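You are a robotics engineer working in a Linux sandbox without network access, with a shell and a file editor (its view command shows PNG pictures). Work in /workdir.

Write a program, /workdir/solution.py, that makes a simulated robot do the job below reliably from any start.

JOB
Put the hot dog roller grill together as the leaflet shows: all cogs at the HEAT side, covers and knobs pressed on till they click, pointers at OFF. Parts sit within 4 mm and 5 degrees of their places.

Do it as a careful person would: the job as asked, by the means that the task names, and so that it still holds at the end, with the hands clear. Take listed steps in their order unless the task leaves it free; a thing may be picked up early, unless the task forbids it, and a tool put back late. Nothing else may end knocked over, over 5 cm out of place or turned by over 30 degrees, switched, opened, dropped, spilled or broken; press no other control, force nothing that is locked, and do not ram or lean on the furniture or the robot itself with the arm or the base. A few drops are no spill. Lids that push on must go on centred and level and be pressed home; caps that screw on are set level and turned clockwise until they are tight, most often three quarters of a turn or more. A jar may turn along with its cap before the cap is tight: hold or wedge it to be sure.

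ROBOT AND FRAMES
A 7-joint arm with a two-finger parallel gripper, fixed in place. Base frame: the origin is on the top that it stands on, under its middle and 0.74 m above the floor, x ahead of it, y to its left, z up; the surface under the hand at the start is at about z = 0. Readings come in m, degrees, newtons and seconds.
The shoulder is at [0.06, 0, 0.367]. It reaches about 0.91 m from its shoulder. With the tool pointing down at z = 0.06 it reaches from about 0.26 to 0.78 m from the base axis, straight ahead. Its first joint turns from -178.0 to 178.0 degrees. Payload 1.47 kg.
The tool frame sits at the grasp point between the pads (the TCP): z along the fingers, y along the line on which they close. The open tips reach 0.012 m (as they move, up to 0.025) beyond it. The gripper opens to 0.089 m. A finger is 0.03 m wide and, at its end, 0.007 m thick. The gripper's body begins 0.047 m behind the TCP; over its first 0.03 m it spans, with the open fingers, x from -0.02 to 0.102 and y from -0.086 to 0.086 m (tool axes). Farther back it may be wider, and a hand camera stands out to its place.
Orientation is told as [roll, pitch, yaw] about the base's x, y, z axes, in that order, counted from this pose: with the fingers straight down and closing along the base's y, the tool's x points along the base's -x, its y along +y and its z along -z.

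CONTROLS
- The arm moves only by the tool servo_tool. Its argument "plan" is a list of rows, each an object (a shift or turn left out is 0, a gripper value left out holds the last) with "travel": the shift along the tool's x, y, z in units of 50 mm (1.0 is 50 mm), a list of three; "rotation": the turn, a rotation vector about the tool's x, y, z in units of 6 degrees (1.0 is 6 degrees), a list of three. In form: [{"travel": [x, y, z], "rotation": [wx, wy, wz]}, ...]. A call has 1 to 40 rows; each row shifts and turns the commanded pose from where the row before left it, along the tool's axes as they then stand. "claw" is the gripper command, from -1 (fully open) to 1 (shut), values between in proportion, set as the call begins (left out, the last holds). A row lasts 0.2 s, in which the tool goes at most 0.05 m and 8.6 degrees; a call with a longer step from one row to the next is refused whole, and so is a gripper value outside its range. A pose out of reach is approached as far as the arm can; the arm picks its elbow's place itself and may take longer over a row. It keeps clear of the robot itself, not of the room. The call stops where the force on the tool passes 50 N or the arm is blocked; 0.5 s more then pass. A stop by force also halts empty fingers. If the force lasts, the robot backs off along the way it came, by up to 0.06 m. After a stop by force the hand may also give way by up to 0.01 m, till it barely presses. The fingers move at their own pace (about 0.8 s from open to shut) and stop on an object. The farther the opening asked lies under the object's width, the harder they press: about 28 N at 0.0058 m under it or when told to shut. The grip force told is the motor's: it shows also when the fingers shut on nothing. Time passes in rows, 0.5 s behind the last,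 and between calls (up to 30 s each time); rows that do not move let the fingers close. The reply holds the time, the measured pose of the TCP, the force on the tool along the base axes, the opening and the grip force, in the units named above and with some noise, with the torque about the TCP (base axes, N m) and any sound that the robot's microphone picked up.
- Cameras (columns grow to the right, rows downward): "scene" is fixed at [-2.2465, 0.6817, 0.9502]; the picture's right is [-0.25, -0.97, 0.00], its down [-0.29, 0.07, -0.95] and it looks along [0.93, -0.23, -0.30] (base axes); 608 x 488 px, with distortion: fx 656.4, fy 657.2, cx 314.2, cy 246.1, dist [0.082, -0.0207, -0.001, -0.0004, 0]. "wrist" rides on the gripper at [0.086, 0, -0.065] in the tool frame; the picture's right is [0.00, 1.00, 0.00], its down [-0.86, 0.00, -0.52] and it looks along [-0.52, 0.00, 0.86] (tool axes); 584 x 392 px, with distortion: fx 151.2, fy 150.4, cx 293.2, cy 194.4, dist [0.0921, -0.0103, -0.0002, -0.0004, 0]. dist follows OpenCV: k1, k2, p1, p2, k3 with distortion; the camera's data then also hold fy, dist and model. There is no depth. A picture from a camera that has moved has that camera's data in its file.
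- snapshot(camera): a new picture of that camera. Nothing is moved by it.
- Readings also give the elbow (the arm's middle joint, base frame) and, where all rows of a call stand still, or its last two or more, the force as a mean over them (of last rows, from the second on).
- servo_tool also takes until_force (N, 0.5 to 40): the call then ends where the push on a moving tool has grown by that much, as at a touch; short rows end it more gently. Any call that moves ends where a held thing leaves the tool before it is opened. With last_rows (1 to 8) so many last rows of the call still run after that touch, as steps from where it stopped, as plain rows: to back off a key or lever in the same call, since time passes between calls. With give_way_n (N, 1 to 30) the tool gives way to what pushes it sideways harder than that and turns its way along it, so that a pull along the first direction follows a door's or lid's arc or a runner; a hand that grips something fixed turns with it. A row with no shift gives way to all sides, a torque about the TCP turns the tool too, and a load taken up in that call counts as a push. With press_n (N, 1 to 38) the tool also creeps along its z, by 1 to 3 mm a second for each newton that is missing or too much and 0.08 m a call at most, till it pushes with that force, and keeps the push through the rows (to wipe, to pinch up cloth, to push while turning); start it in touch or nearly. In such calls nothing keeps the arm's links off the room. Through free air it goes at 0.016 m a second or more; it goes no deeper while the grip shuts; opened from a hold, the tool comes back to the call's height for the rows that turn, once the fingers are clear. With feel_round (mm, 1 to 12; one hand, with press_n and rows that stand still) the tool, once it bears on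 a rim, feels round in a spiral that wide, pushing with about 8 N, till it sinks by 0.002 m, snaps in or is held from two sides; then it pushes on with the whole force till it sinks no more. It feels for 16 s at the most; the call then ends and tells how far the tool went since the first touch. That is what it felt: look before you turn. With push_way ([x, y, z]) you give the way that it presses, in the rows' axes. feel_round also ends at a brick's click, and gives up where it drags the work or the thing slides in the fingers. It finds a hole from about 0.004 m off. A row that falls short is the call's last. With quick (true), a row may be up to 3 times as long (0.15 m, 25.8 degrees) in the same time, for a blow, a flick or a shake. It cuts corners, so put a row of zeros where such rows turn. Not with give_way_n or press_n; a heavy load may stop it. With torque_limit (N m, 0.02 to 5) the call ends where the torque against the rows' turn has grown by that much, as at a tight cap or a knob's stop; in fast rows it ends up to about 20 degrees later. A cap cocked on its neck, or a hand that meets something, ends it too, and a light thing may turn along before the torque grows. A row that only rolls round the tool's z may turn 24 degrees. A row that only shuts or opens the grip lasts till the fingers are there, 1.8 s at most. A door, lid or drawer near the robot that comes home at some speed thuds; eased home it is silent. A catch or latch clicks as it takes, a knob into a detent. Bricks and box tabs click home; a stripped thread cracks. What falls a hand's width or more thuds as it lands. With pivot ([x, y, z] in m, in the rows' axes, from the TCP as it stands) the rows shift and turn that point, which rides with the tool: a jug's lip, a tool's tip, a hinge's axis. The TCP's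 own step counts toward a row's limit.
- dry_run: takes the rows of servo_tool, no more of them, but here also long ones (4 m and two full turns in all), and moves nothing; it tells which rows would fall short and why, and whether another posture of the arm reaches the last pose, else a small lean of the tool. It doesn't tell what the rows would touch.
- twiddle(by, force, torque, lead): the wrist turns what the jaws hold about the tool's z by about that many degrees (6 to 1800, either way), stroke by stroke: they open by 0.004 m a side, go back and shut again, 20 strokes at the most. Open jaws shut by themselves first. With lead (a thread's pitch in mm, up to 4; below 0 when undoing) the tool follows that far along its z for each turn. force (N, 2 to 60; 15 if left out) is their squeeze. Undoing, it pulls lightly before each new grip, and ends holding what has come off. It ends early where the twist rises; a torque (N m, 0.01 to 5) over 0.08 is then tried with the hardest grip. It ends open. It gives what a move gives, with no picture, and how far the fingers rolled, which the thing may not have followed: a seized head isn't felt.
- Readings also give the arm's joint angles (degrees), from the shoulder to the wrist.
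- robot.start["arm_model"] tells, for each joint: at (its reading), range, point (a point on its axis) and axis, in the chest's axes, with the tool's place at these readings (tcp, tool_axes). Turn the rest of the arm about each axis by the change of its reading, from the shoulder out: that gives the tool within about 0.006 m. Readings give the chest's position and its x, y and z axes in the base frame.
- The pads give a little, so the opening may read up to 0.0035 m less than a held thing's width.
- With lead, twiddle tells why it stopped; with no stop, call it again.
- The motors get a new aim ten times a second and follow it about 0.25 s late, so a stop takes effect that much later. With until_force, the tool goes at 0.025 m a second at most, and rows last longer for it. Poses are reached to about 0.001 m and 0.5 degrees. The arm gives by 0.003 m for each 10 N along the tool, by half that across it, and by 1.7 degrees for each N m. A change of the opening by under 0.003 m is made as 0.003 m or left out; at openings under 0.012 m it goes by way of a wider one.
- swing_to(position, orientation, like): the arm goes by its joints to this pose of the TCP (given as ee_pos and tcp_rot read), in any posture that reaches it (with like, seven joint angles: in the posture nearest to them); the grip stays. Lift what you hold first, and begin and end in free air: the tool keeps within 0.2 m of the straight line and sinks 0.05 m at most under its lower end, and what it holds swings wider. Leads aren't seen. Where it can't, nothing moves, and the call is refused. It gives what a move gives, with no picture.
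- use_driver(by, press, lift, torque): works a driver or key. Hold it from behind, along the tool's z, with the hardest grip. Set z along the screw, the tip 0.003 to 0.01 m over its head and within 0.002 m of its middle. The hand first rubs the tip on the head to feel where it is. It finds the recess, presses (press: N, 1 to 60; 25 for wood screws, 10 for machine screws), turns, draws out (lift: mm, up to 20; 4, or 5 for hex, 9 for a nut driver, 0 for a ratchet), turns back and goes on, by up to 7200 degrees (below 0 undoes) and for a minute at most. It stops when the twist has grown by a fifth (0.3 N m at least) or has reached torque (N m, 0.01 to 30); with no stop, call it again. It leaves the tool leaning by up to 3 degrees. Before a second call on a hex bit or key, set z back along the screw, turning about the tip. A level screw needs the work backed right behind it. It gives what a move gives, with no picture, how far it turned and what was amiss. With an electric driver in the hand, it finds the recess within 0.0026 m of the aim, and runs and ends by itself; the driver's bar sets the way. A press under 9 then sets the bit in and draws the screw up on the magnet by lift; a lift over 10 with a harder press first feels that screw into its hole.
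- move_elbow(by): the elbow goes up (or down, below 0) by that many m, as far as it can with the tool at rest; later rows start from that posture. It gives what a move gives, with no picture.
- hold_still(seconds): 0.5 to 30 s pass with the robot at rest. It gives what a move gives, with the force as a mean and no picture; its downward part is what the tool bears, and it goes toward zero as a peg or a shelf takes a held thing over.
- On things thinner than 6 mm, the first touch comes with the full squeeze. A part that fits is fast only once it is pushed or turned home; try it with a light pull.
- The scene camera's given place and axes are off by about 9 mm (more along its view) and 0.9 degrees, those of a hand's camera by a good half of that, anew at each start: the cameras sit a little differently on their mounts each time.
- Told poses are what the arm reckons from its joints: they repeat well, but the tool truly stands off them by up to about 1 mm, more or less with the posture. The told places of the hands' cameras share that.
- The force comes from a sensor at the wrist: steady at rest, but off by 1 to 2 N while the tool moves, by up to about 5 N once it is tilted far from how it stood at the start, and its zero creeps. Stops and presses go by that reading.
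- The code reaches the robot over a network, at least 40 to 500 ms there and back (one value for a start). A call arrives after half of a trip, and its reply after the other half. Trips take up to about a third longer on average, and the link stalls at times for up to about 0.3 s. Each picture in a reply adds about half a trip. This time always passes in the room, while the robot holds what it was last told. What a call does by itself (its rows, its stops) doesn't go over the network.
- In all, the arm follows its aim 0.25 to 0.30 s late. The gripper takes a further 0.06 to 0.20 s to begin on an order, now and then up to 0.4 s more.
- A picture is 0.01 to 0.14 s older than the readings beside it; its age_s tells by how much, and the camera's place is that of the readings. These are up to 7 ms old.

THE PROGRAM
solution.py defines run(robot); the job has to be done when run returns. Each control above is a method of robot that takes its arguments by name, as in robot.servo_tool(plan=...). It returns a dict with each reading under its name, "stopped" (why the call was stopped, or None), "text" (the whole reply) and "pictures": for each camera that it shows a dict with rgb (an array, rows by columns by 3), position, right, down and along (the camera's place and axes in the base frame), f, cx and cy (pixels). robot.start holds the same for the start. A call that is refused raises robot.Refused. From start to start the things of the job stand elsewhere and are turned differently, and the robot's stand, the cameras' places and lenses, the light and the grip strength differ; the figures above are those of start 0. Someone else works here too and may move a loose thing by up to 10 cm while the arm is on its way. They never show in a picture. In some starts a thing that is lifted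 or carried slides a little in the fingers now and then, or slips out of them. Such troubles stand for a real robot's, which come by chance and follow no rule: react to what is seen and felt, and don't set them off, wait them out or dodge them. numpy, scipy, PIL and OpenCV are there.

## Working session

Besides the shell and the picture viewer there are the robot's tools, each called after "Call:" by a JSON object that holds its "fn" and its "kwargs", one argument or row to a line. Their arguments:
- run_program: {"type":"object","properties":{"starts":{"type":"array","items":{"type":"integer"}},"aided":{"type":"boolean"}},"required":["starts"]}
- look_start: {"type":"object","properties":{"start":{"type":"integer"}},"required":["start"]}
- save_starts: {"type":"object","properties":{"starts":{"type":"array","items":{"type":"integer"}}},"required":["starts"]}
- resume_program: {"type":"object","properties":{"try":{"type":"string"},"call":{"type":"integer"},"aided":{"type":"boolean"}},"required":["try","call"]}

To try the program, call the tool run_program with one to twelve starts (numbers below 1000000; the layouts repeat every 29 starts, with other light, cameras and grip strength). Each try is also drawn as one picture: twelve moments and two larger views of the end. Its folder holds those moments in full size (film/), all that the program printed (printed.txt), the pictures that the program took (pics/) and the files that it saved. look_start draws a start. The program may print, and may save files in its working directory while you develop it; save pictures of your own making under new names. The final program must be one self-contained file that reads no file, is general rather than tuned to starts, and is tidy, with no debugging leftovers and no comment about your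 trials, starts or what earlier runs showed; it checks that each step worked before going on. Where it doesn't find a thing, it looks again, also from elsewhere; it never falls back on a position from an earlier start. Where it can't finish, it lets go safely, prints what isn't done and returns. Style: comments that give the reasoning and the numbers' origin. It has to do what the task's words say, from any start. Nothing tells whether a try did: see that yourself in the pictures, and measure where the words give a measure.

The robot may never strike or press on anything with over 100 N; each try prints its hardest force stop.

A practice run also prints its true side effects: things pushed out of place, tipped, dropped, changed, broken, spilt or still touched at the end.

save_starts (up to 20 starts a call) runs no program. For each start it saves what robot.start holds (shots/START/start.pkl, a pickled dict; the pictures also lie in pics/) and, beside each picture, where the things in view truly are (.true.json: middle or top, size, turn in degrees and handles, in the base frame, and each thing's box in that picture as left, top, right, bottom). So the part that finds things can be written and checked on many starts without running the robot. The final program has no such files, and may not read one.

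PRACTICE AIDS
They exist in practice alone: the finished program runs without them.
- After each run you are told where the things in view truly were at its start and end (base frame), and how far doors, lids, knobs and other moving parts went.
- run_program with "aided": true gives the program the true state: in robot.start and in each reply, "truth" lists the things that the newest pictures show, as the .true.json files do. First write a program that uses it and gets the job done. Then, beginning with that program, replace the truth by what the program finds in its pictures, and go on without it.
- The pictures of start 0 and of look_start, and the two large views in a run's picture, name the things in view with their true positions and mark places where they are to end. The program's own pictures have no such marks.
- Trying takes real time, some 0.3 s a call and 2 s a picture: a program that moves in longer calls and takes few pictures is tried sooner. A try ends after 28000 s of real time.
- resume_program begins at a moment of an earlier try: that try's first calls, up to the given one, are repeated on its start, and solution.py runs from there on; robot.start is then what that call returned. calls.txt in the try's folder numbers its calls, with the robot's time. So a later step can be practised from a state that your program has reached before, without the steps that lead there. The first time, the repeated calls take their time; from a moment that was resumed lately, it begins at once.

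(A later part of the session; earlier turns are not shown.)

```bash
cd /workdir && cat src/c_models.py
```

```text
# ---------------------------------------------------------------- the grill
# Its frame: on the table under its middle, x toward SPEED, y toward the rear.
# All sizes (mm) were measured in calibrated pictures from the wrist camera.

GRILL_WALLS = [box((s * 105, s * 134), (-73, 133), (0, 99)) for s in (-1, 1)]
GRILL_BODY = box((-135, 135), (-134, 134), (0, 50))
# The walls with their steel bearing blocks, and the pins for the covers.
GRILL_SOLIDS = ([GRILL_BODY] + [box((s * 102, s * 135), (-74, 134), (0, 100)) for s in (-1, 1)]
                + [box((x - 4, x + 4), (y - 4, y + 4), (100, 109))
                   for x in (-120, 120) for y in (-62, 122)])


def grill_edges(to_camera):
    """Borders of the red paint, which lies to the left of each edge."""
    x, y, _ = inv(to_camera)[:3, 3] / MM
    edges = [[(-100, -77, 50.4), (100, -77, 50.4)],         # the cream panel
             [(126, -130.9, 50.4), (-126, -130.9, 50.4)]]
    if y < 125:                                             # the floor's rear edge
        edges.append([(100, 133.2, 48.7), (-100, 133.2, 48.7)])
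    for s in (-1, 1):
        side = [[(128, -80, 50.4), (128, -128, 50.4)]]      # the panel's end
        # steel beside red on the wall's top, between the slots
        side += [[(120.3, k + 9, 100.2), (120.3, k - 9, 100.2)] for k in (-24, 12, 48, 84)]
        if s * x < 125:                                     # outer edges, as outlines only
            side += [[(134.3, -130, 48.7), (134.3, -80, 48.7)],
                     [(134.6, -70, 100.2), (134.6, 130, 100.2)]]
        edges += list((np.array(side) * [s, 1, 1])[:, ::s])
    return [('green', np.array(edges, float) * MM, 3 * MM, GRILL_WALLS)]


# ---------------------------------------------------------------- the parts
# A part's frame has its origin in the middle of its underside (a roller's on its
# axis) and x along its length (a knob's along its pointer, a roller's away from its cog).

DOWN = np.diag([-1.0, 1.0, -1.0, 1.0])      # the tool at orientation [0, 0, 0]
TIP = 0.025         # the tips' reach beyond the TCP at openings of up to 40 mm


def pinch(x, y, z, pitch):
    """The tool with its tips at a point (mm), closing along y, its camera toward -x.
    A pitch (degrees) above 0 raises the camera."""
    return frame(x * MM, y * MM, z * MM) @ tilt(about_y=pitch) @ frame(z=TIP) @ DOWN


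def corner_drop(pitch):
    """How much lower (mm) a pitch brings the corner of a 30 mm wide finger."""
    return 15 * abs(np.sin(np.radians(pitch)))


def along_x(radius, x0, x1):
    """Corners of a cylinder (mm) round the x axis."""
    return np.vstack([ring(radius, x, n=24) for x in (x0, x1)])[:, [2, 0, 1]]


class Part:
    """What all kinds of parts share. Each kind gives:
    size        its footprint (m), and bulk, a box round it;
    rest        the height of its origin on the maps, and heights, where it may truly lie;
    top         the height over its origin at which fingertips can press on it;
    width       what the fingers hold; opening and release, how far they open to take it and
                to let it go;
    hover       how far over its place it is sure to be free, and seated, how far down it must
                get to have found its pins, slots or guides;
    grasps()    (tool pose in its frame, cost);
    likenesses  turns after which it looks the same;
    edges(M)    its model for fit(); likely is the least share of good edges that it shows;
    ranges      where search() looks for it, and slips and slide, how it can move in the fingers.
    """
    rest, heights = 0.0, (0.0,)
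    black, clicks, sag = False, False, 0.0
    likely = 0.7
    ranges = {0: (10, 2), 1: (8, 2), 5: (3, 1.5)}
    likenesses = [np.eye(4)]

    def middle(self, pose):
        return apply(pose, self.bulk.mean(0))

    def layer(self, ground):
        return ground.solid * (ground.dark if self.black else 1 - ground.red)

    def guesses(self, pose, views, screens):
        """Full poses for a footprint that was found on a map."""
        return [pose]

    def plausible(self, pose, views, screens):
        return True

    def refine(self, pose, views, screens):
        return pose

    def in_hand(self, view, pose, screens):
        """Its pose in the fingers, in which it can slide but not move across."""
        pose = search([view], self.edges, pose, self.slips, screens, view.tool)
        return fit([view], self.edges, pose, self.slide, screens=screens, axes=view.tool)

    def as_fitted(self, view, pose, screens):
        """Where it is after it was let go at a pose on the grill; None if that can't be seen."""
        return pose


class Pan(Part):
    name = 'drip pan'
    size, bulk = (0.16, 0.16), box((-80, 80), (-80, 80), (0, 18))
    yaws = np.arange(0, 90, 5)
    width, opening, release = 0.003, 0.024, 0.014
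    hover, seated, top = 0.03, 0.009, 0.001
    slips, slide = {0: (8, 1)}, (2, 0, 0, 0, 0, 0)
    sag = 0.02
    likenesses = [frame(yaw=a) for a in (0, 90, 180, 270)]
    # The outside of the wall mirrors its surroundings, so the rim makes the outline.
    rim = np.vstack([ring(9, 18, 71 * sx, 71 * sy, n=16)[4 * k + np.arange(5) - 16]
                     for k, (sx, sy) in enumerate([(1, 1), (-1, 1), (-1, -1), (1, -1)])])

    def edges(self, to_camera):
        return [('tint', loop(self.rim), 3 * MM, [])]

    def in_hand(self, view, pose, screens):
        # Its far side sags, and comes level again when it is set down.
        far = [(view.tool, box((-200, 200), (s * 70, s * 200), (-30, 80))) for s in (-1, 1)]
        return super().in_hand(view, pose, screens + far)

    def as_fitted(self, view, pose, screens):
        pose, share = locate(self, [view], pose, screens, height=2)
        return pose if share > 0.6 else None

    def grasps(self):
        # By the middle of a wall, with the tips just higher than the 4 mm guides.
        return [(frame(0, 0.0785, 0, spin) @ pinch(0, 0, 5.5 + corner_drop(pitch), pitch), 0)
                for spin in (0, 180) for pitch in (0, -12, 12)]


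class Roller(Part):
    name = 'roller'
    size, bulk = (0.2, 0.023), box((-119, 119), (-13, 13), (-13, 13))
    yaws = np.arange(0, 180, 4)
    rest, heights = 0.019, (0.0135, 0.024)      # on the table, in the cradle
    likely = 0.4
    ranges = {0: (15, 2.5), 1: (8, 2), 5: (4, 2)}
    width, opening, release = 0.023, 0.036, 0.028
    hover, seated, top = 0.034, 0.008, 0.0115
    likenesses = [tilt(about_x=a) for a in range(-35, 36, 5)]
    # The barrel's radius is 11.5 mm and the axles' 4, but their flanks mirror the table.
    barrel, cog = along_x(10, -90, 99), along_x(15.3, -101, -90)
    axles = [along_x(3.2, 100, 117), along_x(3.2, -117, -101)]
    barrel_box, cog_box = box((-89, 99), (-9, 9), (-9, 9)), box((-103, -88), (-13, 13), (-13, 13))

    def edges(self, to_camera):
        groups = [('tint', outline(self.barrel, to_camera), 3 * MM, [self.cog_box]),
                  ('red', outline(self.cog, to_camera), 1.5 * MM, [self.barrel_box])]
        roots = [box((-103, 102), (-11, 11), (-11, 11))]
        return groups + [('tint', outline(a, to_camera), 1.5 * MM, roots) for a in self.axles]

    def layer(self, ground):
        return super().layer(ground) * (1 - 0.5 * ground.dark)

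    def guesses(self, pose, views, screens):
        return [pose, pose @ frame(yaw=180)]

    @staticmethod
    def crest(view, pose, xs, radius=11.5):
        """Points across the side that faces a camera, at places (mm) along the axis."""
        facing = np.radians(heading(apply(inv(pose), view.eye[:3, 3])[1:]) + np.arange(-45, 46, 5))
        return apply(pose, MM * np.array(
            [[(x, radius * np.cos(a), radius * np.sin(a)) for a in facing] for x in xs]))

    def plausible(self, pose, views, screens):
        """The cog has about 0.4 of the barrel's brightness beside it, the plain end all of it."""
        ratios = []
        for xs in ((-96, -83), (94, 83)):
            crests = [(view, self.crest(view, pose, xs)) for view in views]
            light = [v.read('red', P).mean(1) for v, P in crests if v.sees(P, screens).all()]
            ratios.append(np.divide(*np.sum(light, 0)) if light else 1)
        return ratios[0] < 0.67 < ratios[1]

    def as_fitted(self, view, pose, screens):
        return next((T for T in self.guesses(pose, [view], screens)
                     if self.plausible(T, [view], screens)), None)

    def in_hand(self, view, pose, screens):
        """Find where the shine ends under the camera: on the axle, at its chamfer, and on the
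        barrel, at its chamfer or the cog. Unlike outlines, that needs no plain background."""
        outward = np.sign(apply(inv(pose), view.eye[:3, 3])[0])
        s = np.arange(-6, 6, 0.1)
        light = sum(view.read('red', self.crest(view, pose, outward * (end + s), radius)).mean(1)
                    for end, radius in ((116.7, 4), (99.3 if outward > 0 else 90, 11.5)))
        fall = -gaussian_filter1d(light, 4, order=1, mode='nearest')
        # Together they fall by over 40 levels a millimetre.
        return pose @ frame(outward * s[fall.argmax()] * MM), min(fall.max() / 4, 1)

    def grasps(self):
        # Off the middle, which brings the near end under the camera.
        return [(frame(yaw=spin) @ pinch(-off, 0, -depth, pitch), 7 - depth + (off - 16) / 6)
                for spin in (0, 180) for pitch in (0, -10, 12, 24) for depth in (7, 4) for off in (16, 28)]


class Cover(Part):
    name = 'bearing cover'
    size, bulk = (0.208, 0.03), box((-104, 104), (-15, 15), (0, 16))
    yaws = np.arange(0, 180, 4)
    black = clicks = True
    width, opening, release = 0.03, 0.044, 0.04
    hover, seated, top = 0.018, 0.007, 0.016
    slips, slide = {0: (8, 1), 2: (4, 2), 4: (6, 1)}, (2, 0.3, 2, 0, 1.5, 0.3)
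    likenesses = [np.eye(4), frame(yaw=180)]
    holes = np.vstack([loop(ring(4.4, 16, x, n=16)) for x in (-92, 92)])

    def edges(self, to_camera):
        return [('red', outline(corners(self.bulk), to_camera), 3 * MM, []),
                ('red', self.holes, 3 * MM, [])]

    def grasps(self):
        # The tips stay 5 mm over its underside, clear of the cogs.
        return [(pinch(-14, 0, 5 + corner_drop(pitch), pitch), 0) for pitch in (0, -10, 10, 20)]


class Knob(Part):
    name = 'control knob'
    size, bulk = (0.028, 0.028), box((-16, 16), (-16, 16), (0, 20))
    yaws = np.array([0])
    ranges = {0: (8, 2), 1: (8, 2)}
    black = clicks = True
    width, opening, release = 0.03, 0.044, 0.04
    hover, seated, top = 0.05, 0.007, 0.02
    body = np.vstack([ring(15.5, 0), ring(13.7, 20)])
    # The pointer is lighter than what is round it, so its edges run clockwise.
    bar = filled(box((0.3, 12.7), (-1.3, 1.3), (20.4, 20.4)), 0.6 * MM)[::2]
    pointer = loop(np.array([(0, 1.6, 20), (13, 1.6, 20), (13, -1.6, 20), (0, -1.6, 20)]) * MM)

    def shape(self, to_camera):
        return [('red', outline(self.body, to_camera), 2 * MM, [])]

    def edges(self, to_camera):
        facing = inv(to_camera)[2, 3] > 0.04
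        return self.shape(to_camera) + [('red', self.pointer, 2 * MM, [])] * int(facing)

    def lie(self, x, y, floor, yaw, lean):
        """Its pose on a floor, with its middle over x, y and its top leaning toward yaw."""
        pose = frame(x, y, 0, yaw) @ tilt(about_y=lean) @ frame(z=-0.01)
        return raised(pose, floor - apply(pose, self.body)[:, 2].min())

    def guesses(self, pose, views, screens):
        """Upright, with the pointer along the lightest ray on the top. After a fall it may
        stand on its head, or lie on its side, where its taper adds 5 degrees."""
        place = *self.middle(pose)[:2], apply(pose, self.body)[:, 2].min()
        pose = search(views, self.shape, self.lie(*place, 0, 0), {0: (10, 1.5), 1: (10, 1.5)}, screens)
        pose = fit(views, self.shape, pose, (2, 2, 0, 0, 0, 0), screens=screens)[0]
        rays = apply(pose, [ring(r, 20, n=120) for r in (5, 7, 9, 11)])
        light = sum(v.read('red', rays).mean(0) for v in views if v.sees(rays, screens).all())
        yield pose @ frame(yaw=3 * np.argmax(light))
        yield self.lie(*place, 0, 180)
        for yaw in range(0, 360, 30):
            yield self.lie(*place, yaw, 95)

    def pointing(self, view, pose):
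        """How many degrees the pointer is turned from a pose, and the share of the top's
        contrast that this explains. Blur skews the short bar in a slanted view, so a
        blurred bar is fitted to the pixels."""
        mask = np.zeros(view.rgb.shape[:2], np.uint8)
        cv2.fillConvexPoly(mask, view.pixels(apply(pose, ring(11.5, 20))).round().astype(np.int32), 1)
        at, light = np.argwhere(mask)[:, ::-1], view.channels['red'][mask > 0]

        def misfit(p):
            x, y, yaw, blur = p
            uv = view.pixels(apply(pose @ frame(x * MM, y * MM, 0, yaw), self.bar))
            bar = np.exp(-((at[:, None] - uv) ** 2).sum(-1) / (2 * blur ** 2)).sum(1)
            A = np.c_[bar, np.ones(len(at)), at - at.mean(0)]
            return A @ np.linalg.lstsq(A, light, rcond=None)[0] - light

        best = least_squares(misfit, [0, 0, 0, 1.0], x_scale=[1, 1, 5, 0.3])
        return best.x[2], 1 - best.fun.var() / light.var()

    def turns(self, pose, views, screens):
        """The pointer's turn from a pose in each view that shows it well."""
        top = apply(pose, ring(13, 20.5))
        fits = [self.pointing(v, pose) for v in views if v.sees(top, screens).all()]
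        return [turn for turn, explained in fits if explained > 0.83]

    def plausible(self, pose, views, screens):
        return not upright(pose) or bool(self.turns(pose, views, screens))

    def refine(self, pose, views, screens):
        turns = upright(pose) and self.turns(pose, views, screens)
        return pose @ frame(yaw=np.mean(turns)) if turns else pose

    def in_hand(self, view, pose, screens):
        pose = search([view], self.shape, pose, {0: (4, 1), 2: (5, 1)}, screens, view.tool)
        pose, share = fit([view], self.shape, pose, (1, 0.7, 2, 0, 0, 0), screens=screens, axes=view.tool)
        # From this side the pointer reads only to 3 degrees; more than that is a slide.
        turned = self.refine(pose, [view], screens)
        return turned if apart(pose, turned)[1] > 3.5 else pose, share

    def as_fitted(self, view, pose, screens):
        found, share = locate(self, [view], pose, screens)
        print('    fitted', round(share, 2), np.round(self.turns(found, [view], screens), 1))  # DEV
        return self.refine(found, [view], screens) if upright(found) and share > 0.4 else None

    def layer(self, ground):
        """Dark patches that are no longer than a knob seen at a slant."""
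        dark = ground.dark.astype(np.float32)
        n = int(0.07 / ground.cell)
        y, x = np.mgrid[-n:n + 1, -n:n + 1] / n
        lines = [(abs(x * np.sin(a) - y * np.cos(a)) < 0.6 / n) & (np.hypot(x, y) < 0.5)
                 for a in np.arange(12) * np.pi / 12]
        long = [cv2.morphologyEx(dark, cv2.MORPH_OPEN, k.astype(np.uint8)) for k in lines]
        return dark - np.max(long, 0)

    def grasps(self):
        return [(frame(yaw=spin) @ pinch(0, 0, max(z, 2.5 + corner_drop(pitch)), pitch), z / 4)
                for spin in range(0, 360, 5) for pitch in (0, -6, -12, -15, -17, -19, 10, 20, 30)
                for z in ((0, 11) if pitch < 0 else (0,))]


PAN, ROLLER, COVER, KNOB = Pan(), Roller(), Cover(), Knob()


def upright(pose):
    return pose[2, 2] > 0.75


def locate(kind, views, pose, screens, height=0):
    """Settle a part that lies within a centimetre of a pose. Its height is taken as known
    within so many mm: views from one side can't tell it."""
    best = pose, 0.0
    ranges = {**kind.ranges, 2: (height, 5)}
    for guess in kind.guesses(pose, views, screens):
        level = frame(*kind.middle(guess), heading(guess[:, 0]))
        guess = search(views, kind.edges, guess, ranges, screens, level)
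        guess, share = fit(views, kind.edges, guess, (5, 5, height, 0, 0, 5), screens=screens, axes=level)
        # A fallen part shows no mark, so it counts for less.
        share -= 0 if upright(guess) else 0.1
        if share > best[1] and kind.plausible(guess, views, screens):
            best = guess, share
            if share > 0.75 and upright(guess):
                break
    return best


def solidity(kind, pose, ground):
    """How solid the middle of a part's footprint is on a map."""
    core = filled(np.outer([-0.3, 0.3], [*kind.size, 0]), 0.005)
    return ground.read(np.where(ground.seen, ground.solid, 1), kind.middle(pose) + core @ pose[:3, :3].T).mean()


def detect(kind, views, ground, screens):
    """Poses of the parts of a kind that lie on a map, with their shares of good edges."""
    found = []
    for x, y, yaw in ground.match(kind.layer(ground), *kind.size, kind.yaws, 12):
        pose = frame(x, y, kind.rest, yaw)
        marks = apply(pose, filled(kind.bulk, 0.02))
        near = sorted((v for v in views if v.sees(marks, screens).mean() > 0.55),
                      key=lambda v: np.linalg.norm(v.eye[:3, 3] - pose[:3, 3]))[:3]
        if near and solidity(kind, pose, ground) > 0.4:
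            pose, share = locate(kind, near, pose, screens, 5 if kind.rest else 0)
            if kind.rest:
                pose = at_height(pose, min(kind.heights, key=lambda z: abs(z - pose[2, 3])))
            if share > kind.likely:
                found.append((pose, share))
    return sorted(found, key=lambda f: -f[1])
```

```bash
cd /workdir && cat src/d_arm.py src/e_room.py
```

```text
# ---------------------------------------------------------------- the arm

SHOULDER = np.array([0.06, 0.0, 0.367])
# From the arm's model: shoulder to elbow, elbow to joint 6, joint 6 to the tool's
# axis, and from there to the TCP.
UPPER_ARM, FOREARM, CRANK, HAND = 0.2977, 0.3512, 0.076, 0.247
OPEN = 0.0888
STILL = {'travel': [0, 0, 0]}


class Trouble(Exception):
    """A step did not go as planned; the caller looks again and retries."""


def polar(T):
    """Distance (m) and bearing (degrees) of a pose from the shoulder's upright."""
    v = T[:2, 3] - SHOULDER[:2]
    return np.hypot(*v), heading(v)


def hand_pose(r, bearing, z, roll=0.0, lean=0.0, side=0.0):
    """Fingers down, leaning outward and to the left (degrees). At roll 0 the camera
    is on the outer side."""
    return (frame(*SHOULDER[:2], z, bearing) @ frame(r) @ tilt(side, -lean)
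            @ frame(yaw=180 - roll) @ DOWN)


def stance(T):
    """The arguments of hand_pose for a pose."""
    r, bearing = polar(T)
    R = frame(yaw=-bearing) @ T
    x, y, z = R[:3, 2]
    lean, side = np.array([x, y]) * np.degrees(np.arccos(min(-z, 1))) / max(np.hypot(x, y), 1e-9)
    roll = -heading((tilt(-side, lean) @ R)[:, 0])
    return np.array([r, bearing, T[2, 3], roll, lean, side])


def moved(T, r, bearing, roll):
    """A pose brought to another place round the shoulder, with the tool's tilt as it is,
    so that a held part stays level."""
    return hand_pose(r, bearing, T[2, 3], roll) @ inv(hand_pose(*stance(T)[:4])) @ T


def sweep(A, B, steps=(0.02, 3, 0.02, 10, 10)):
    """Poses from A to B round the shoulder, at most so far apart in distance, bearing,
    height, roll and tilt. The roll never passes the wrist's stop at 180 degrees."""
    a, b = (np.r_[stance(T)[:4], Rotation.from_matrix(
        (inv(hand_pose(*stance(T)[:4])) @ T)[:3, :3]).as_rotvec(degrees=True)] for T in (A, B))
    s = np.linspace(a, b, int(max(abs(b - a) / np.r_[steps, steps[4], steps[4]])) + 2)
    poses = np.tile(np.eye(4), (len(s), 1, 1))
    poses[:, :3, :3] = (Rotation.from_rotvec(np.outer(s[:, 1] + 180 - s[:, 3], [0, 0, 1]), degrees=True)
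                        .as_matrix() @ DOWN[:3, :3] @ Rotation.from_rotvec(s[:, 4:], degrees=True).as_matrix())
    bearing = np.radians(s[:, 1])
    poses[:, :3, 3] = np.c_[SHOULDER[:2] + s[:, :1] * np.c_[np.cos(bearing), np.sin(bearing)], s[:, 2]]
    return poses


def wrist(T):
    """Distance from the shoulder's upright and height over the shoulder of joint 6."""
    x, y, z = T[:3, 3] - HAND * T[:3, 2] - SHOULDER
    lean = np.radians(stance(T)[4])
    return np.hypot(x, y) - CRANK * np.cos(lean), z - CRANK * np.sin(lean)


def posture(T):
    """Rough joint angles for a pose, with the elbow up. The constants are the angles
    between the links and the joints' zeros."""
    out, up = wrist(T)
    d = np.clip(np.hypot(out, up), 0.06, UPPER_ARM + FOREARM - 1e-6)
    upper = heading([up, out]) - np.degrees(np.arccos(
        (UPPER_ARM ** 2 + d ** 2 - FOREARM ** 2) / (2 * UPPER_ARM * d)))
    bend = np.degrees(np.arccos(
        (d ** 2 - UPPER_ARM ** 2 - FOREARM ** 2) / (2 * UPPER_ARM * FOREARM)))
    _, bearing, _, roll, lean, _ = stance(T)
    return np.array([bearing, upper - 10.2, 0, bend + 22.9, 0, 167.2 - lean - upper - bend, roll])


def forearm(T):
    """Points along the middle of the links from the elbow to the hand."""
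    bearing, upper = np.radians(posture(T)[:2] + [0, 10.2])
    elbow = SHOULDER + UPPER_ARM * np.array(
        [np.sin(upper) * np.cos(bearing), np.sin(upper) * np.sin(bearing), np.cos(upper)])
    return np.linspace(elbow, T[:3, 3] - HAND * T[:3, 2], 12)


class Arm:
    """The robot's controls in terms of 4 x 4 poses."""

    def __init__(self, robot):
        self.robot, self.state = robot, robot.start
        self.aim = self.tool        # the commanded pose, from which servo rows count
        self.mount = np.eye(4)      # the error of the wrist camera's mount
        self.width = None           # of what the fingers hold
        self.clicked = False        # whether a snap was heard, and no pop since

    @property
    def tool(self):
        T = np.eye(4)
        T[:3, :3] = Rotation.from_euler('xyz', self.state['tcp_rot'], degrees=True).as_matrix()
        T[:3, 3] = self.state['ee_pos']
        return T @ DOWN

    @property
    def gap(self):
        return self.state['finger_gap']

    @property
    def down(self):
        """Straight down in the tool's axes."""
        return (-self.aim[2, :3]).tolist()

    def note(self, reply, aim):
        self.state, self.aim = reply, aim
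        heard = reply.get('heard') or ''
        if 'snap' in heard or 'pop' in heard:
            self.clicked = heard.rfind('snap') > heard.rfind('pop')
        # Shut fingers that have lost their thing go on to an opening of 0.
        if self.width and self.gap < self.width / 2:
            self.width, self.aim = None, self.tool
            raise Trouble('it slipped out of the fingers')

    def look(self):
        picture = self.robot.snapshot(camera='wrist')['pictures']['wrist']
        return View(picture, self.tool, self.gap, self.mount)

    def fingers(self, gap):
        self.width = None
        self.note(self.robot.servo_tool(plan=[STILL], claw=1 - 2 * gap / OPEN), self.aim)

    def servo(self, target, step=0.03, **options):
        """Go straight at about step m a row, and come to rest. Close to the shoulder the
        arm can only fold far enough with its elbow out to one side."""
        for _ in range(2):
            self.run_rows(target, step, options)
            if not any(key.startswith('out of reach') for key in self.state):
                return
            self.aim = self.tool
            if self.state['joint angles'][3] < 170:
                break
            self.note(self.robot.move_elbow(by=-0.08), self.aim)
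        raise Trouble('the arm fell short')

    def run_rows(self, target, step, options):
        start, move = self.aim, inv(self.aim) @ target
        distance, angle = apart(start, target)
        n = int(np.clip(np.ceil(max(distance / step, angle / 7)), 1, 38))
        shift, turn = move[:3, 3], Rotation.from_matrix(move[:3, :3]).as_rotvec()
        rows = [{'travel': (Rotation.from_rotvec(-k / n * turn).apply(shift) / n / 0.05).tolist(),
                 'rotation': (np.degrees(turn) / n / 6).tolist()} for k in range(n)]
        self.note(self.robot.servo_tool(plan=rows + [STILL] * 2, **options), target)
        stopped = self.state['stopped']
        # Giving way moves the commanded pose, and in free air the tool is where that is.
        astray = distance < 0.001 if stopped else apart(self.tool, target)[0] > 0.0015
        if 'give_way_n' in options or astray:
            self.aim = self.tool
        elif stopped:
            # The commanded pose stays on the line, as far along as the tool got.
            part = apply(inv(start), self.tool[:3, 3]) @ shift / distance ** 2
            self.aim = start @ nudge(part * np.r_[shift, turn])

    def press(self, force):
        """Bear down for 2 s. The arm bends sideways as it pushes, so it gives way to the sides."""
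        self.note(self.robot.servo_tool(plan=[STILL] * 10, press_n=force, push_way=self.down,
                                        give_way_n=3), self.aim)
        self.aim = self.tool

    def swing(self, target):
        """Go by the joints. Servo moves let the elbow drift; low over the work it is
        brought back by only 15 degrees a time, so that the hand keeps its way."""
        like = posture(target)
        if min(target[2, 3], self.aim[2, 3]) < 0.28:
            drift = self.state['joint angles'] - posture(self.aim)
            like += drift * (1 - 15 / max(abs(drift[2]), 15))
        angles = Rotation.from_matrix((target @ DOWN)[:3, :3]).as_euler('xyz', degrees=True)
        self.note(self.robot.swing_to(position=target[:3, 3].tolist(), like=like.tolist(),
                                      orientation=angles.tolist()), target)
        if self.state['stopped']:
            self.aim = self.tool
            raise Trouble('the arm met something on its way')

    def glide(self, target):
        """Go round the shoulder through free air, in steps so short that a swing sags by
        under 1 cm, or half of that with a part. Swings can't fold the arm as tightly as
        the servo does."""
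        steps = (0.08, 30, 0.13, 45, 15) if self.width else (0.13, 50, 0.13, 110, 25)
        for pose in sweep(self.aim, target, steps)[1:]:
            try:
                if posture(pose)[3] < 176:
                    self.swing(pose)
                    continue
            except self.robot.Refused:
                pass
            self.servo(pose)


# ---------------------------------------------------------------- the room

BASE = np.eye(4)
# The robot's stand has a plate under which parts can lie, a foot, and the arm's column.
STAND = [box((-135, 133), (-133, 213), (70, 100)), box((-90, 90), (-90, 90), (0, 70)),
         box((2, 118), (-58, 58), (100, 440))]
# The leaflet covers 420 x 193 mm of the table; its face is 303 mm long and leans back 29 degrees.
LEAFLET_FOOT = (0.42, 0.193)
LEAFLET_FACE = frame(y=-0.0965) @ tilt(about_x=-29)
LEAFLET_BOX = box((-210, 210), (0, 150), (0, 303))


def spot_grill(views):
    """The middle of the largest patch of red within the arm's reach."""
    ground = Ground(views, table_hue(views), SHOULDER, 0.64, z=0.06, cell=0.008)
    red = cv2.blur(ground.red, (25, 25))
    return frame(*ground.points[np.unravel_index(red.argmax(), red.shape)][:2])


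def find_grill(view, seed, reach, yaws, screens=()):
    """The grill's pose within so many mm of a seed and 15 degrees of some turns of it;
    and the fit's share."""
    ranges, fits = {0: (reach, 5), 1: (reach, 5), 5: (15, 3)}, []
    for yaw in yaws:
        pose = search([view], grill_edges, seed @ frame(yaw=yaw), ranges, screens)
        fits.append(fit([view], grill_edges, pose, (10, 10, 10, 0, 0, 3), (4, 3, 2, 1.5), screens))
    return max(fits, key=lambda f: f[1])


def calibrate(close, others, grill):
    """Find the camera's mount and the grill's pose from views with the wrist at several rolls."""
    seen = []
    for view in close:
        pose = search([view], grill_edges, grill, {0: (21, 3), 1: (21, 3), 2: (10, 5), 5: (2, 2)})
        seen.append(fit([view], grill_edges, pose, (10, 10, 10, 0, 0, 2))[0])
    # A shift of the camera moves the grill's image by as much, in the camera's axes.
    A = np.vstack([np.c_[np.eye(3)[:, :2], -view.eye[:3, :3]] for view in close])
    x = np.linalg.lstsq(A, np.concatenate([T[:3, 3] for T in seen]), rcond=None)[0]
    close[0].mount[:] = close[0].mount @ frame(*x[2:])
    grill = frame(*x[:2], 0, heading(sum(T[:, 0] for T in seen)))
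    return fit(close + others, grill_edges, grill, (5, 5, 0, 0, 0, 2), (4, 3, 2, 1.5), calibrate=True)


class Room:
    """What is known of the table and the things on it."""

    def __init__(self, views, grill):
        self.hue = table_hue(views)
        self.grill = grill
        self.loose = []         # (kind, pose) of the parts on the table
        self.placed = []        # (kind, pose on the grill) of the parts that are in
        self.failures = []      # tool poses that did not work
        ground = self.ground = Ground(views, self.hue, (0.25, 0), 0.9)
        # The table is the rectangle round the large bare patches.
        bare = cv2.morphologyEx(ground.bare.astype(np.uint8), cv2.MORPH_OPEN, np.ones((7, 7)))
        patches = [p for p in cv2.findContours(bare, cv2.RETR_EXTERNAL, cv2.CHAIN_APPROX_NONE)[0]
                   if cv2.contourArea(p) * ground.cell ** 2 > 0.03]
        middle, size, yaw = cv2.minAreaRect(np.vstack(patches)[..., ::-1].copy())
        self.table = (frame(*ground.origin + np.multiply(middle, ground.cell), 0, yaw),
                      np.outer([-0.5, 0.5], [*np.multiply(size, ground.cell), 2]))
        # The leaflet is the one large gap in it besides the grill and the stand.
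        known = np.min([distance(ground.points * [1, 1, 0] + [0, 0, z], T, b) for T, b, z in
                        [(grill, GRILL_BODY, 0.02), (BASE, STAND[0], 0.08)]], 0) < 0.01
        gap = ~ground.bare & ~known & (distance(ground.points, *self.table) < 0.03)
        ground.seen[:] = True
        x, y, yaw = ground.match(gap, *LEAFLET_FOOT, np.arange(0, 180, 2), 1)[0]
        foot = min((frame(x, y, 0, yaw + a) for a in (0, 180)),
                   key=lambda T: apply(inv(T), grill[:3, 3])[1])
        self.leaflet = foot @ LEAFLET_FACE

    def screens(self):
        """What can hide a loose part."""
        return ([(self.grill, b) for b in GRILL_SOLIDS[:3]] + [(BASE, b) for b in STAND]
                + [(self.leaflet, LEAFLET_BOX)])

    def fitted(self):
        """The parts that are in, as (pose, box)."""
        return [(self.grill @ pose, kind.bulk) for kind, pose in self.placed]

    def lying(self, kind):
        return [pose for other, pose in self.loose if other is kind]

    def forget(self, pose):
        self.loose = [item for item in self.loose if item[1] is not pose]

    def obstacles(self):
        return (self.screens() + [(self.grill, b) for b in GRILL_SOLIDS[3:]] + self.fitted()
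                + [(pose, kind.bulk) for kind, pose in self.loose])

    def heights(self):
        """A map of how high things may be, with 16 mm to spare round them. Anywhere a small
        part may have been put, and what isn't bare may be a roller's cog in the cradle.
        The leaflet and the arm's column are too high to pass over."""
        ground = self.ground
        heights = np.where(cv2.blur(1.0 * ground.bare, (3, 3)) > 0.5, 0.022, 0.04)
        for T, b in [(self.grill, b) for b in GRILL_SOLIDS] + self.fitted() + [(BASE, STAND[0])]:
            points = apply(T, corners(b))
            outline_ = cv2.convexHull(((points[:, :2] - ground.origin) / ground.cell)[:, ::-1].round().astype(np.int32))
            heights = np.maximum(heights, cv2.fillConvexPoly(0 * heights, outline_, points[:, 2].max()))
        return cv2.dilate(heights, cv2.getStructuringElement(cv2.MORPH_ELLIPSE, (9, 9)))

    def is_taken(self, kind, pose):
        """Whether a part there would lie in something that is known already."""
        marks = apply(pose, filled(kind.bulk, 0.01))
        return np.mean(np.min([distance(marks, *o) for o in self.obstacles()], 0) < 0.004) > 0.15

    def take_stock(self, views, wanted):
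        """Bring the map and the loose parts up to date. wanted lists the kind of each part
        that isn't in yet."""
        screens = self.screens()
        low, high = (Ground(views, self.hue, (0.25, 0), 0.9, z, screens=screens) for z in (0.014, 0.022))
        self.ground.bare = np.where(low.seen, low.bare, self.ground.bare)
        known, self.loose = self.loose, []
        # Rollers come early: side by side they look like the pan, and their cogs like knobs.
        for kind in (COVER, ROLLER, PAN, KNOB):
            ground = high if kind.rest else low
            for layer in (ground.solid, ground.dark):
                layer *= distance(ground.points, *self.table) < -0.015
            found = detect(kind, views, ground, screens) if kind in wanted else []
            for p, sh in found: print('    stock', kind.name, p[:3, 3].round(3), round(heading(p[:, 0])), round(sh, 2))  # DEV
            # What these views missed stays on the list unless bare table shows in its place.
            kept = [T for other, T in known if other is kind and solidity(kind, T, ground) > 0.3]
            for pose in [T for T, _ in found] + kept:
                if len(self.lying(kind)) < wanted.count(kind) and not self.is_taken(kind, pose):
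                    self.loose.append((kind, pose))
```

```bash
cd /workdir && cat src/f_plan.py
```

```text
# ---------------------------------------------------------------- planning

first = operator.itemgetter(0)
CARRY = 0.175       # at this height of the TCP a held part clears the grill by 2 cm


def aloft(T):
    return raised(T, max(CARRY - T[2, 3], 0))


@functools.cache
def hand_points(gap):
    """Points (tool frame) through the hand, with 2 mm to spare. The fingers' last 8 mm
    are left out, which come close to what a part lies on by design."""
    half = gap / 2 / MM
    camera = apply(frame(0.086, 0, -0.065) @ tilt(about_y=-31),
                   filled(box((-19, 19), (-19, 19), (-25, 2)), 0.02))
    boxes = [box((-22, 22), (-56, 56), (-77, -45)), box((-38, 38), (-56, 56), (-200, -75)),  # body
             box((-60, 85), (-20, 20), (-124, -82)),                    # the camera's bracket
             box((-14, 14), (-55 - 0.76 * half, 55 + 0.76 * half), (-75, -33))]     # knuckles
    for s in (-1, 1):
        boxes += [box((-15, 15), (s * half, s * (half + 8)), (-5, 17)),
                  box((-16, 16), (s * half, s * (half + 16)), (-35, -5))]
    return np.vstack([camera] + [filled(b, 0.02) for b in boxes])


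def strain(T):
    """A cost for how near a pose is to the arm's limits; infinite beyond them."""
    roll, lean, side = stance(T)[3:]
    out, up = wrist(T)
    # Margins in cm to the stretched arm, and to the folded one (found by dry runs).
    margins = 100 * np.array([0.643 - np.hypot(out, up), out - 0.105])
    # Folded that tightly, the elbow goes out to the side, which uses up some of the roll.
    if abs(roll) > (160 if np.hypot(out, up) > 0.14 else 110) or margins.min() < 0:
        return np.inf
    return 2 * (roll / 160) ** 4 + np.hypot(lean, 1.5 * side) / 10 + np.sum(np.maximum(2.5 - margins, 0) ** 2) / 2


def crowding(room, poses, points, margin, but=None):
    """A cost for how far within a margin the points that ride with the tool, and the
    forearm, come to things in any of some poses; infinite if they touch."""
    points = apply(np.asarray(poses), points)
    gaps = [distance(points, T, b).min() for T, b in room.obstacles() if T is not but]
    gaps.append(distance(np.vstack([forearm(T) for T in poses]),
                         room.leaflet, LEAFLET_BOX).min() - 0.055)
    if min(gaps) < 0:
        return np.inf
    # Walls stand right behind some of the table's edges.
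    overhang = max(distance(points, *room.table).max(), 0)
    return 4 * np.sum(np.maximum(1 - np.array(gaps) / margin, 0) ** 2) + 60 * overhang


def stand(room, T, gap, but=None):
    """The cost of going down to a tool pose and working there."""
    cost = strain(T)
    tips = apply(T, corners(box((-15, 15), (-7 - gap / 2 / MM, 7 + gap / 2 / MM), (25, 25))))
    if cost == np.inf or min(tips[:, 2].min(), apply(T, hand_points(gap))[:, 2].min() - 0.002) < 0.0015:
        return np.inf
    cost += sum(6 for F in room.failures if np.all(np.less(apart(F, T), (0.015, 8))))
    return cost + crowding(room, [raised(T, dz) for dz in (0, 0.04, 0.08, 0.12)],
                           hand_points(gap), 0.015, but)


def easiest(room, kind, pose, grasp, gap, but=None):
    """The cost of a grasp on a part at a pose, and the likeness of the part that suits it best."""
    return min(((stand(room, pose @ like @ grasp, gap, but), like) for like in kind.likenesses),
               key=first)


def ways_in(room, kind, goal):
    """For each grasp that can put a part at its goal: (cost, grasp, its pose on the grill)."""
    ways = []
    for grasp, cost in kind.grasps():
        more, like = easiest(room, kind, room.grill @ goal, grasp, kind.release)
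        if more < np.inf:
            ways.append((cost + more, grasp, goal @ like))
    return sorted(ways, key=first)


def best_way(room, kind, pose, ways):
    """The cheapest of some ways for a part that lies at a pose, with the pick's cost added."""
    best = (np.inf, None, None)
    for cost, grasp, end in ways:
        if cost < best[0]:
            more, like = easiest(room, kind, pose, grasp, kind.opening, pose)
            best = min(best, (cost + more, like @ grasp, end @ inv(like)), key=first)
    return best


def is_free(room, kind, spot, but=None):
    """Whether there is bare table for a part at a spot, with room for the fingers."""
    patch = apply(spot, filled(kind.bulk + np.outer([-1, 1], [0.025, 0.025, 0]), 0.01))
    bare = room.ground.read(room.ground.bare.view(np.uint8), patch) > 0
    if but is not None:
        bare |= distance(patch, but, kind.bulk) < 0.015
    return bare.all() and all(distance(patch, *o).min() > 0 for o in room.obstacles() if o[0] is not but)


def free_spots(room, kind, pose):
    """Poses on bare table in easy reach, the nearest first."""
    spots = [frame(*hand_pose(r, bearing, 0)[:2, 3], kind.heights[0], yaw)
             for r in np.arange(0.3, 0.66, 0.05) for bearing in range(-110, 111, 5)
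             for yaw in range(0, 360, 30)]
    spots.sort(key=lambda T: np.linalg.norm(T[:2, 3] - pose[:2, 3]))
    return (spot for spot in spots if is_free(room, kind, spot))


def picks(room, kind, pose, but):
    """The best of the grasps that can take a part at a pose."""
    grasps = [(cost + stand(room, pose @ like @ grasp, kind.opening, but), like @ grasp)
              for grasp, cost in kind.grasps() for like in kind.likenesses]
    grasps.sort(key=first)
    return [grasp for cost, grasp in grasps if cost < grasps[0][0] + 2]


def fingertip(T, point):
    """The tool as it is turned in T, with the lowest edge of its shut fingers at a point."""
    edge = -0.015 * np.clip(T[2, 0] / 0.1, -1, 1)
    return shifted(T, point - apply(T, [edge, 0, TIP]))


# What to do with a part: 'fit' it, 'park' it on the table, or 'drag' it there.
Move = collections.namedtuple('Move', 'how grasp end')


def way_round(room, kind, pose, ways):
    """For a part that can't go in as it lies: a spot from which it can."""
    grasps = picks(room, kind, pose, pose)
    for bound in (6, np.inf):
        for spot in free_spots(room, kind, pose) if grasps else ():
            grasp = next((g for g in grasps if stand(room, spot @ g, kind.opening, pose) < bound), None)
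            if grasp is not None and best_way(room, kind, spot, ways)[0] < ways[0][0] + bound:
                return Move('park', grasp, spot)


def way_up(room, pose):
    """For a knob that has fallen over: take it with the hand pitched one way and set it down
    pitched the other. It drops upright from 45 degrees; from its head that takes two goes."""
    middle, fallen = KNOB.middle(pose), np.degrees(np.arccos(max(pose[2, 2], -1)))
    sides = range(0, 360, 15) if fallen > 150 else [heading(pose[:, 2])]
    options = []
    # The camera limits the pitch to -30 degrees, the wrist to 55.
    for side, sign, pitch in itertools.product(sides, (1, -1), (-30, -15, 0, 15, 35, 55)):
        # The tips reach 8 mm past its middle, and stay over what it lies on.
        tool = frame(*middle, side + 90 + 90 * sign) @ pinch(0, 0, 0, pitch) @ frame(z=0.008)
        lowest = middle[2] - 0.008 * np.cos(np.radians(pitch)) - corner_drop(pitch) * MM
        tool = raised(tool, max(apply(pose, KNOB.body)[:, 2].min() + 0.0025 - lowest, 0))
        last = np.clip(pitch + sign * fallen, -30, 55)
        left = fallen - abs(last - pitch)
        cost = stand(room, tool, KNOB.opening, pose) + left / 10 + 10 * (left > 42)
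        options.append((cost, inv(pose) @ tool, last))
    cost, grasp, last = min(options, key=first)
    for spot in free_spots(room, KNOB, pose) if cost < np.inf else ():
        r, bearing = polar(spot)
        end = hand_pose(r, bearing, 0, 0, last) @ inv(grasp)
        end = shifted(end, spot[:3, 3] - KNOB.middle(end))
        end = raised(end, -min(apply(end, KNOB.body)[:, 2].min(),
                               apply(end @ grasp, [[-0.015, 0, TIP], [0.015, 0, TIP]])[:, 2].min() - 0.002))
        if (last < 0 or r > 0.48) and stand(room, end @ grasp, KNOB.opening, pose) < 9:
            return Move('park', grasp, end)


def way_to_drag(room, kind, pose):
    """For a part that the fingers can't get round, too far out or too close to something:
    they press on its top and slide it to where they can. A lean lengthens their reach."""
    r, bearing = polar(pose)
    top = kind.middle(pose) + [0, 0, kind.top - kind.bulk.mean(0)[2]]
    tools = [fingertip(hand_pose(r, bearing, 0, roll, lean), top)
             for lean in (0, 15, 25, 35, 45) for roll in ((0,) if lean else (0, -90, 90))]
    for length, turn in itertools.product((0.05, 0.09, 0.13), (0, 30, -30, 60, -60, 90, -90, 135, -135, 180)):
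        by = -length * frame(yaw=bearing + turn)[:3, 0]
        end = shifted(pose, by)
        swept = apply(np.linspace(pose, end, 6), filled(kind.bulk, 0.02))
        if polar(end)[0] > 0.7 or any(distance(swept, *o).min() < 0 for o in room.obstacles() if o[0] is not pose):
            continue
        cost, tool = min(((stand(room, T, 0, pose) + stand(room, shifted(T, by), 0, pose), T) for T in tools),
                         key=first)
        if cost < 15 and (not upright(pose) or picks(room, kind, end, pose)):
            return Move('drag', inv(pose) @ tool, end)


def next_move(room, kind, pose, ways):
    if upright(pose):
        cost, grasp, end = best_way(room, kind, pose, ways)
        move = Move('fit', grasp, end) if cost < np.inf else way_round(room, kind, pose, ways)
    else:
        move = way_up(room, pose)
    move = move or way_to_drag(room, kind, pose)
    if not move:
        raise Trouble('the fingers cannot get at it')
    return move


def vantages(room, view, points, height, count, variant):
    """Hand poses that between them show the most of some points, from near by and more than
    once. Each variant has other poses to choose from."""
    poses = [hand_pose(r + 0.033 * (variant % 3), bearing + 5 * variant % 12, height, roll + 20 * (variant % 4))
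             for r in np.arange(0.2, 0.61, 0.1) for bearing in range(-120, 120, 12) for roll in (-120, -30, 60)]
    screens = room.screens() + room.fitted()
    merit = np.array([v.sees(points, screens) * ramp(np.linalg.norm(points - v.eye[:3, 3], axis=1), 2.4 * height, height)
                      for v in map(view.imagined, poses)])
    need, chosen = np.ones(len(points)), []
    while len(chosen) < count and merit.any():
        k = np.argmax(merit @ need)
        if strain(poses[k]) + crowding(room, [poses[k]], hand_points(OPEN), 0.04) < 3:
            chosen.append(poses[k])
            need *= 1 - 0.9 * merit[k]
        merit[k] = 0
    return sorted(chosen, key=lambda T: polar(T)[1])


def best_route(room, routes, points):
    """Of some (cost, waypoints), the waypoints that are cheapest with crowding added."""
    best, least = None, np.inf
    for cost, way in sorted(routes, key=first):
        if cost < least:
            poses = np.vstack([sweep(*leg) for leg in itertools.pairwise(way)])
            cost += crowding(room, poses, points, 0.02)
            if cost < least and all(strain(T) < np.inf for T in poses):
                best, least = way, cost
    return best


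def high_routes(A, B):
    """The direct way at carrying height or above, and ways by an arc nearer to the robot
    or higher up."""
    A, B = aloft(A), aloft(B)
    yield 0, [A, B]
    for r, z in itertools.product((0.45, 0.36, 0.28), (CARRY, 0.24, 0.34)):
        arc = [hand_pose(r, s[1], z, s[3]) for s in (stance(A), stance(B))]
        yield 0.5 + 10 * (z - CARRY), [A, *arc, B]


def low_routes(room, A, B, points, load):
    """Ways for a part, whose points are the load, that keep low and over bare table for as
    long as they can, so that little harm is done if it slips."""
    heights = room.heights()
    a, b = stance(A), stance(B)
    vias = itertools.product(np.arange(0.25, 0.66, 0.1), np.linspace(a[1], b[1], 5), (a[3], b[3]))
    for corners_ in [[A, B]] + [[A, moved(B, *via), B] for via in vias]:
        legs = [sweep(*leg) for leg in itertools.pairwise(corners_)]
        poses = np.vstack(legs)
        at = apply(poses, points)
        needed = poses[:, 2, 3] + (room.ground.read(heights, at) + 0.015 - at[..., 2]).max(1)
        # It goes up only once, just before it has to.
        low, high = max(needed[0], A[2, 3]), max(needed.max(), A[2, 3], B[2, 3])
        k = np.argmax(np.append(needed[1:] > low + 0.004, True))
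        ends = np.cumsum([len(leg) for leg in legs]) - 1
        way = ([at_height(poses[i], low) for i in [0, *ends[ends < k], k]]
               + [at_height(poses[i], high) for i in [k, *ends[ends > k]]])
        at = apply(poses, load)
        travel = np.linalg.norm(np.diff(at, axis=0), axis=-1).mean(1)
        under = room.ground.read(heights, at[1:]).mean(1) - heights.min()
        yield 5 * np.sum(travel * (1 + 60 * under + (np.arange(len(travel)) >= k))), way
```

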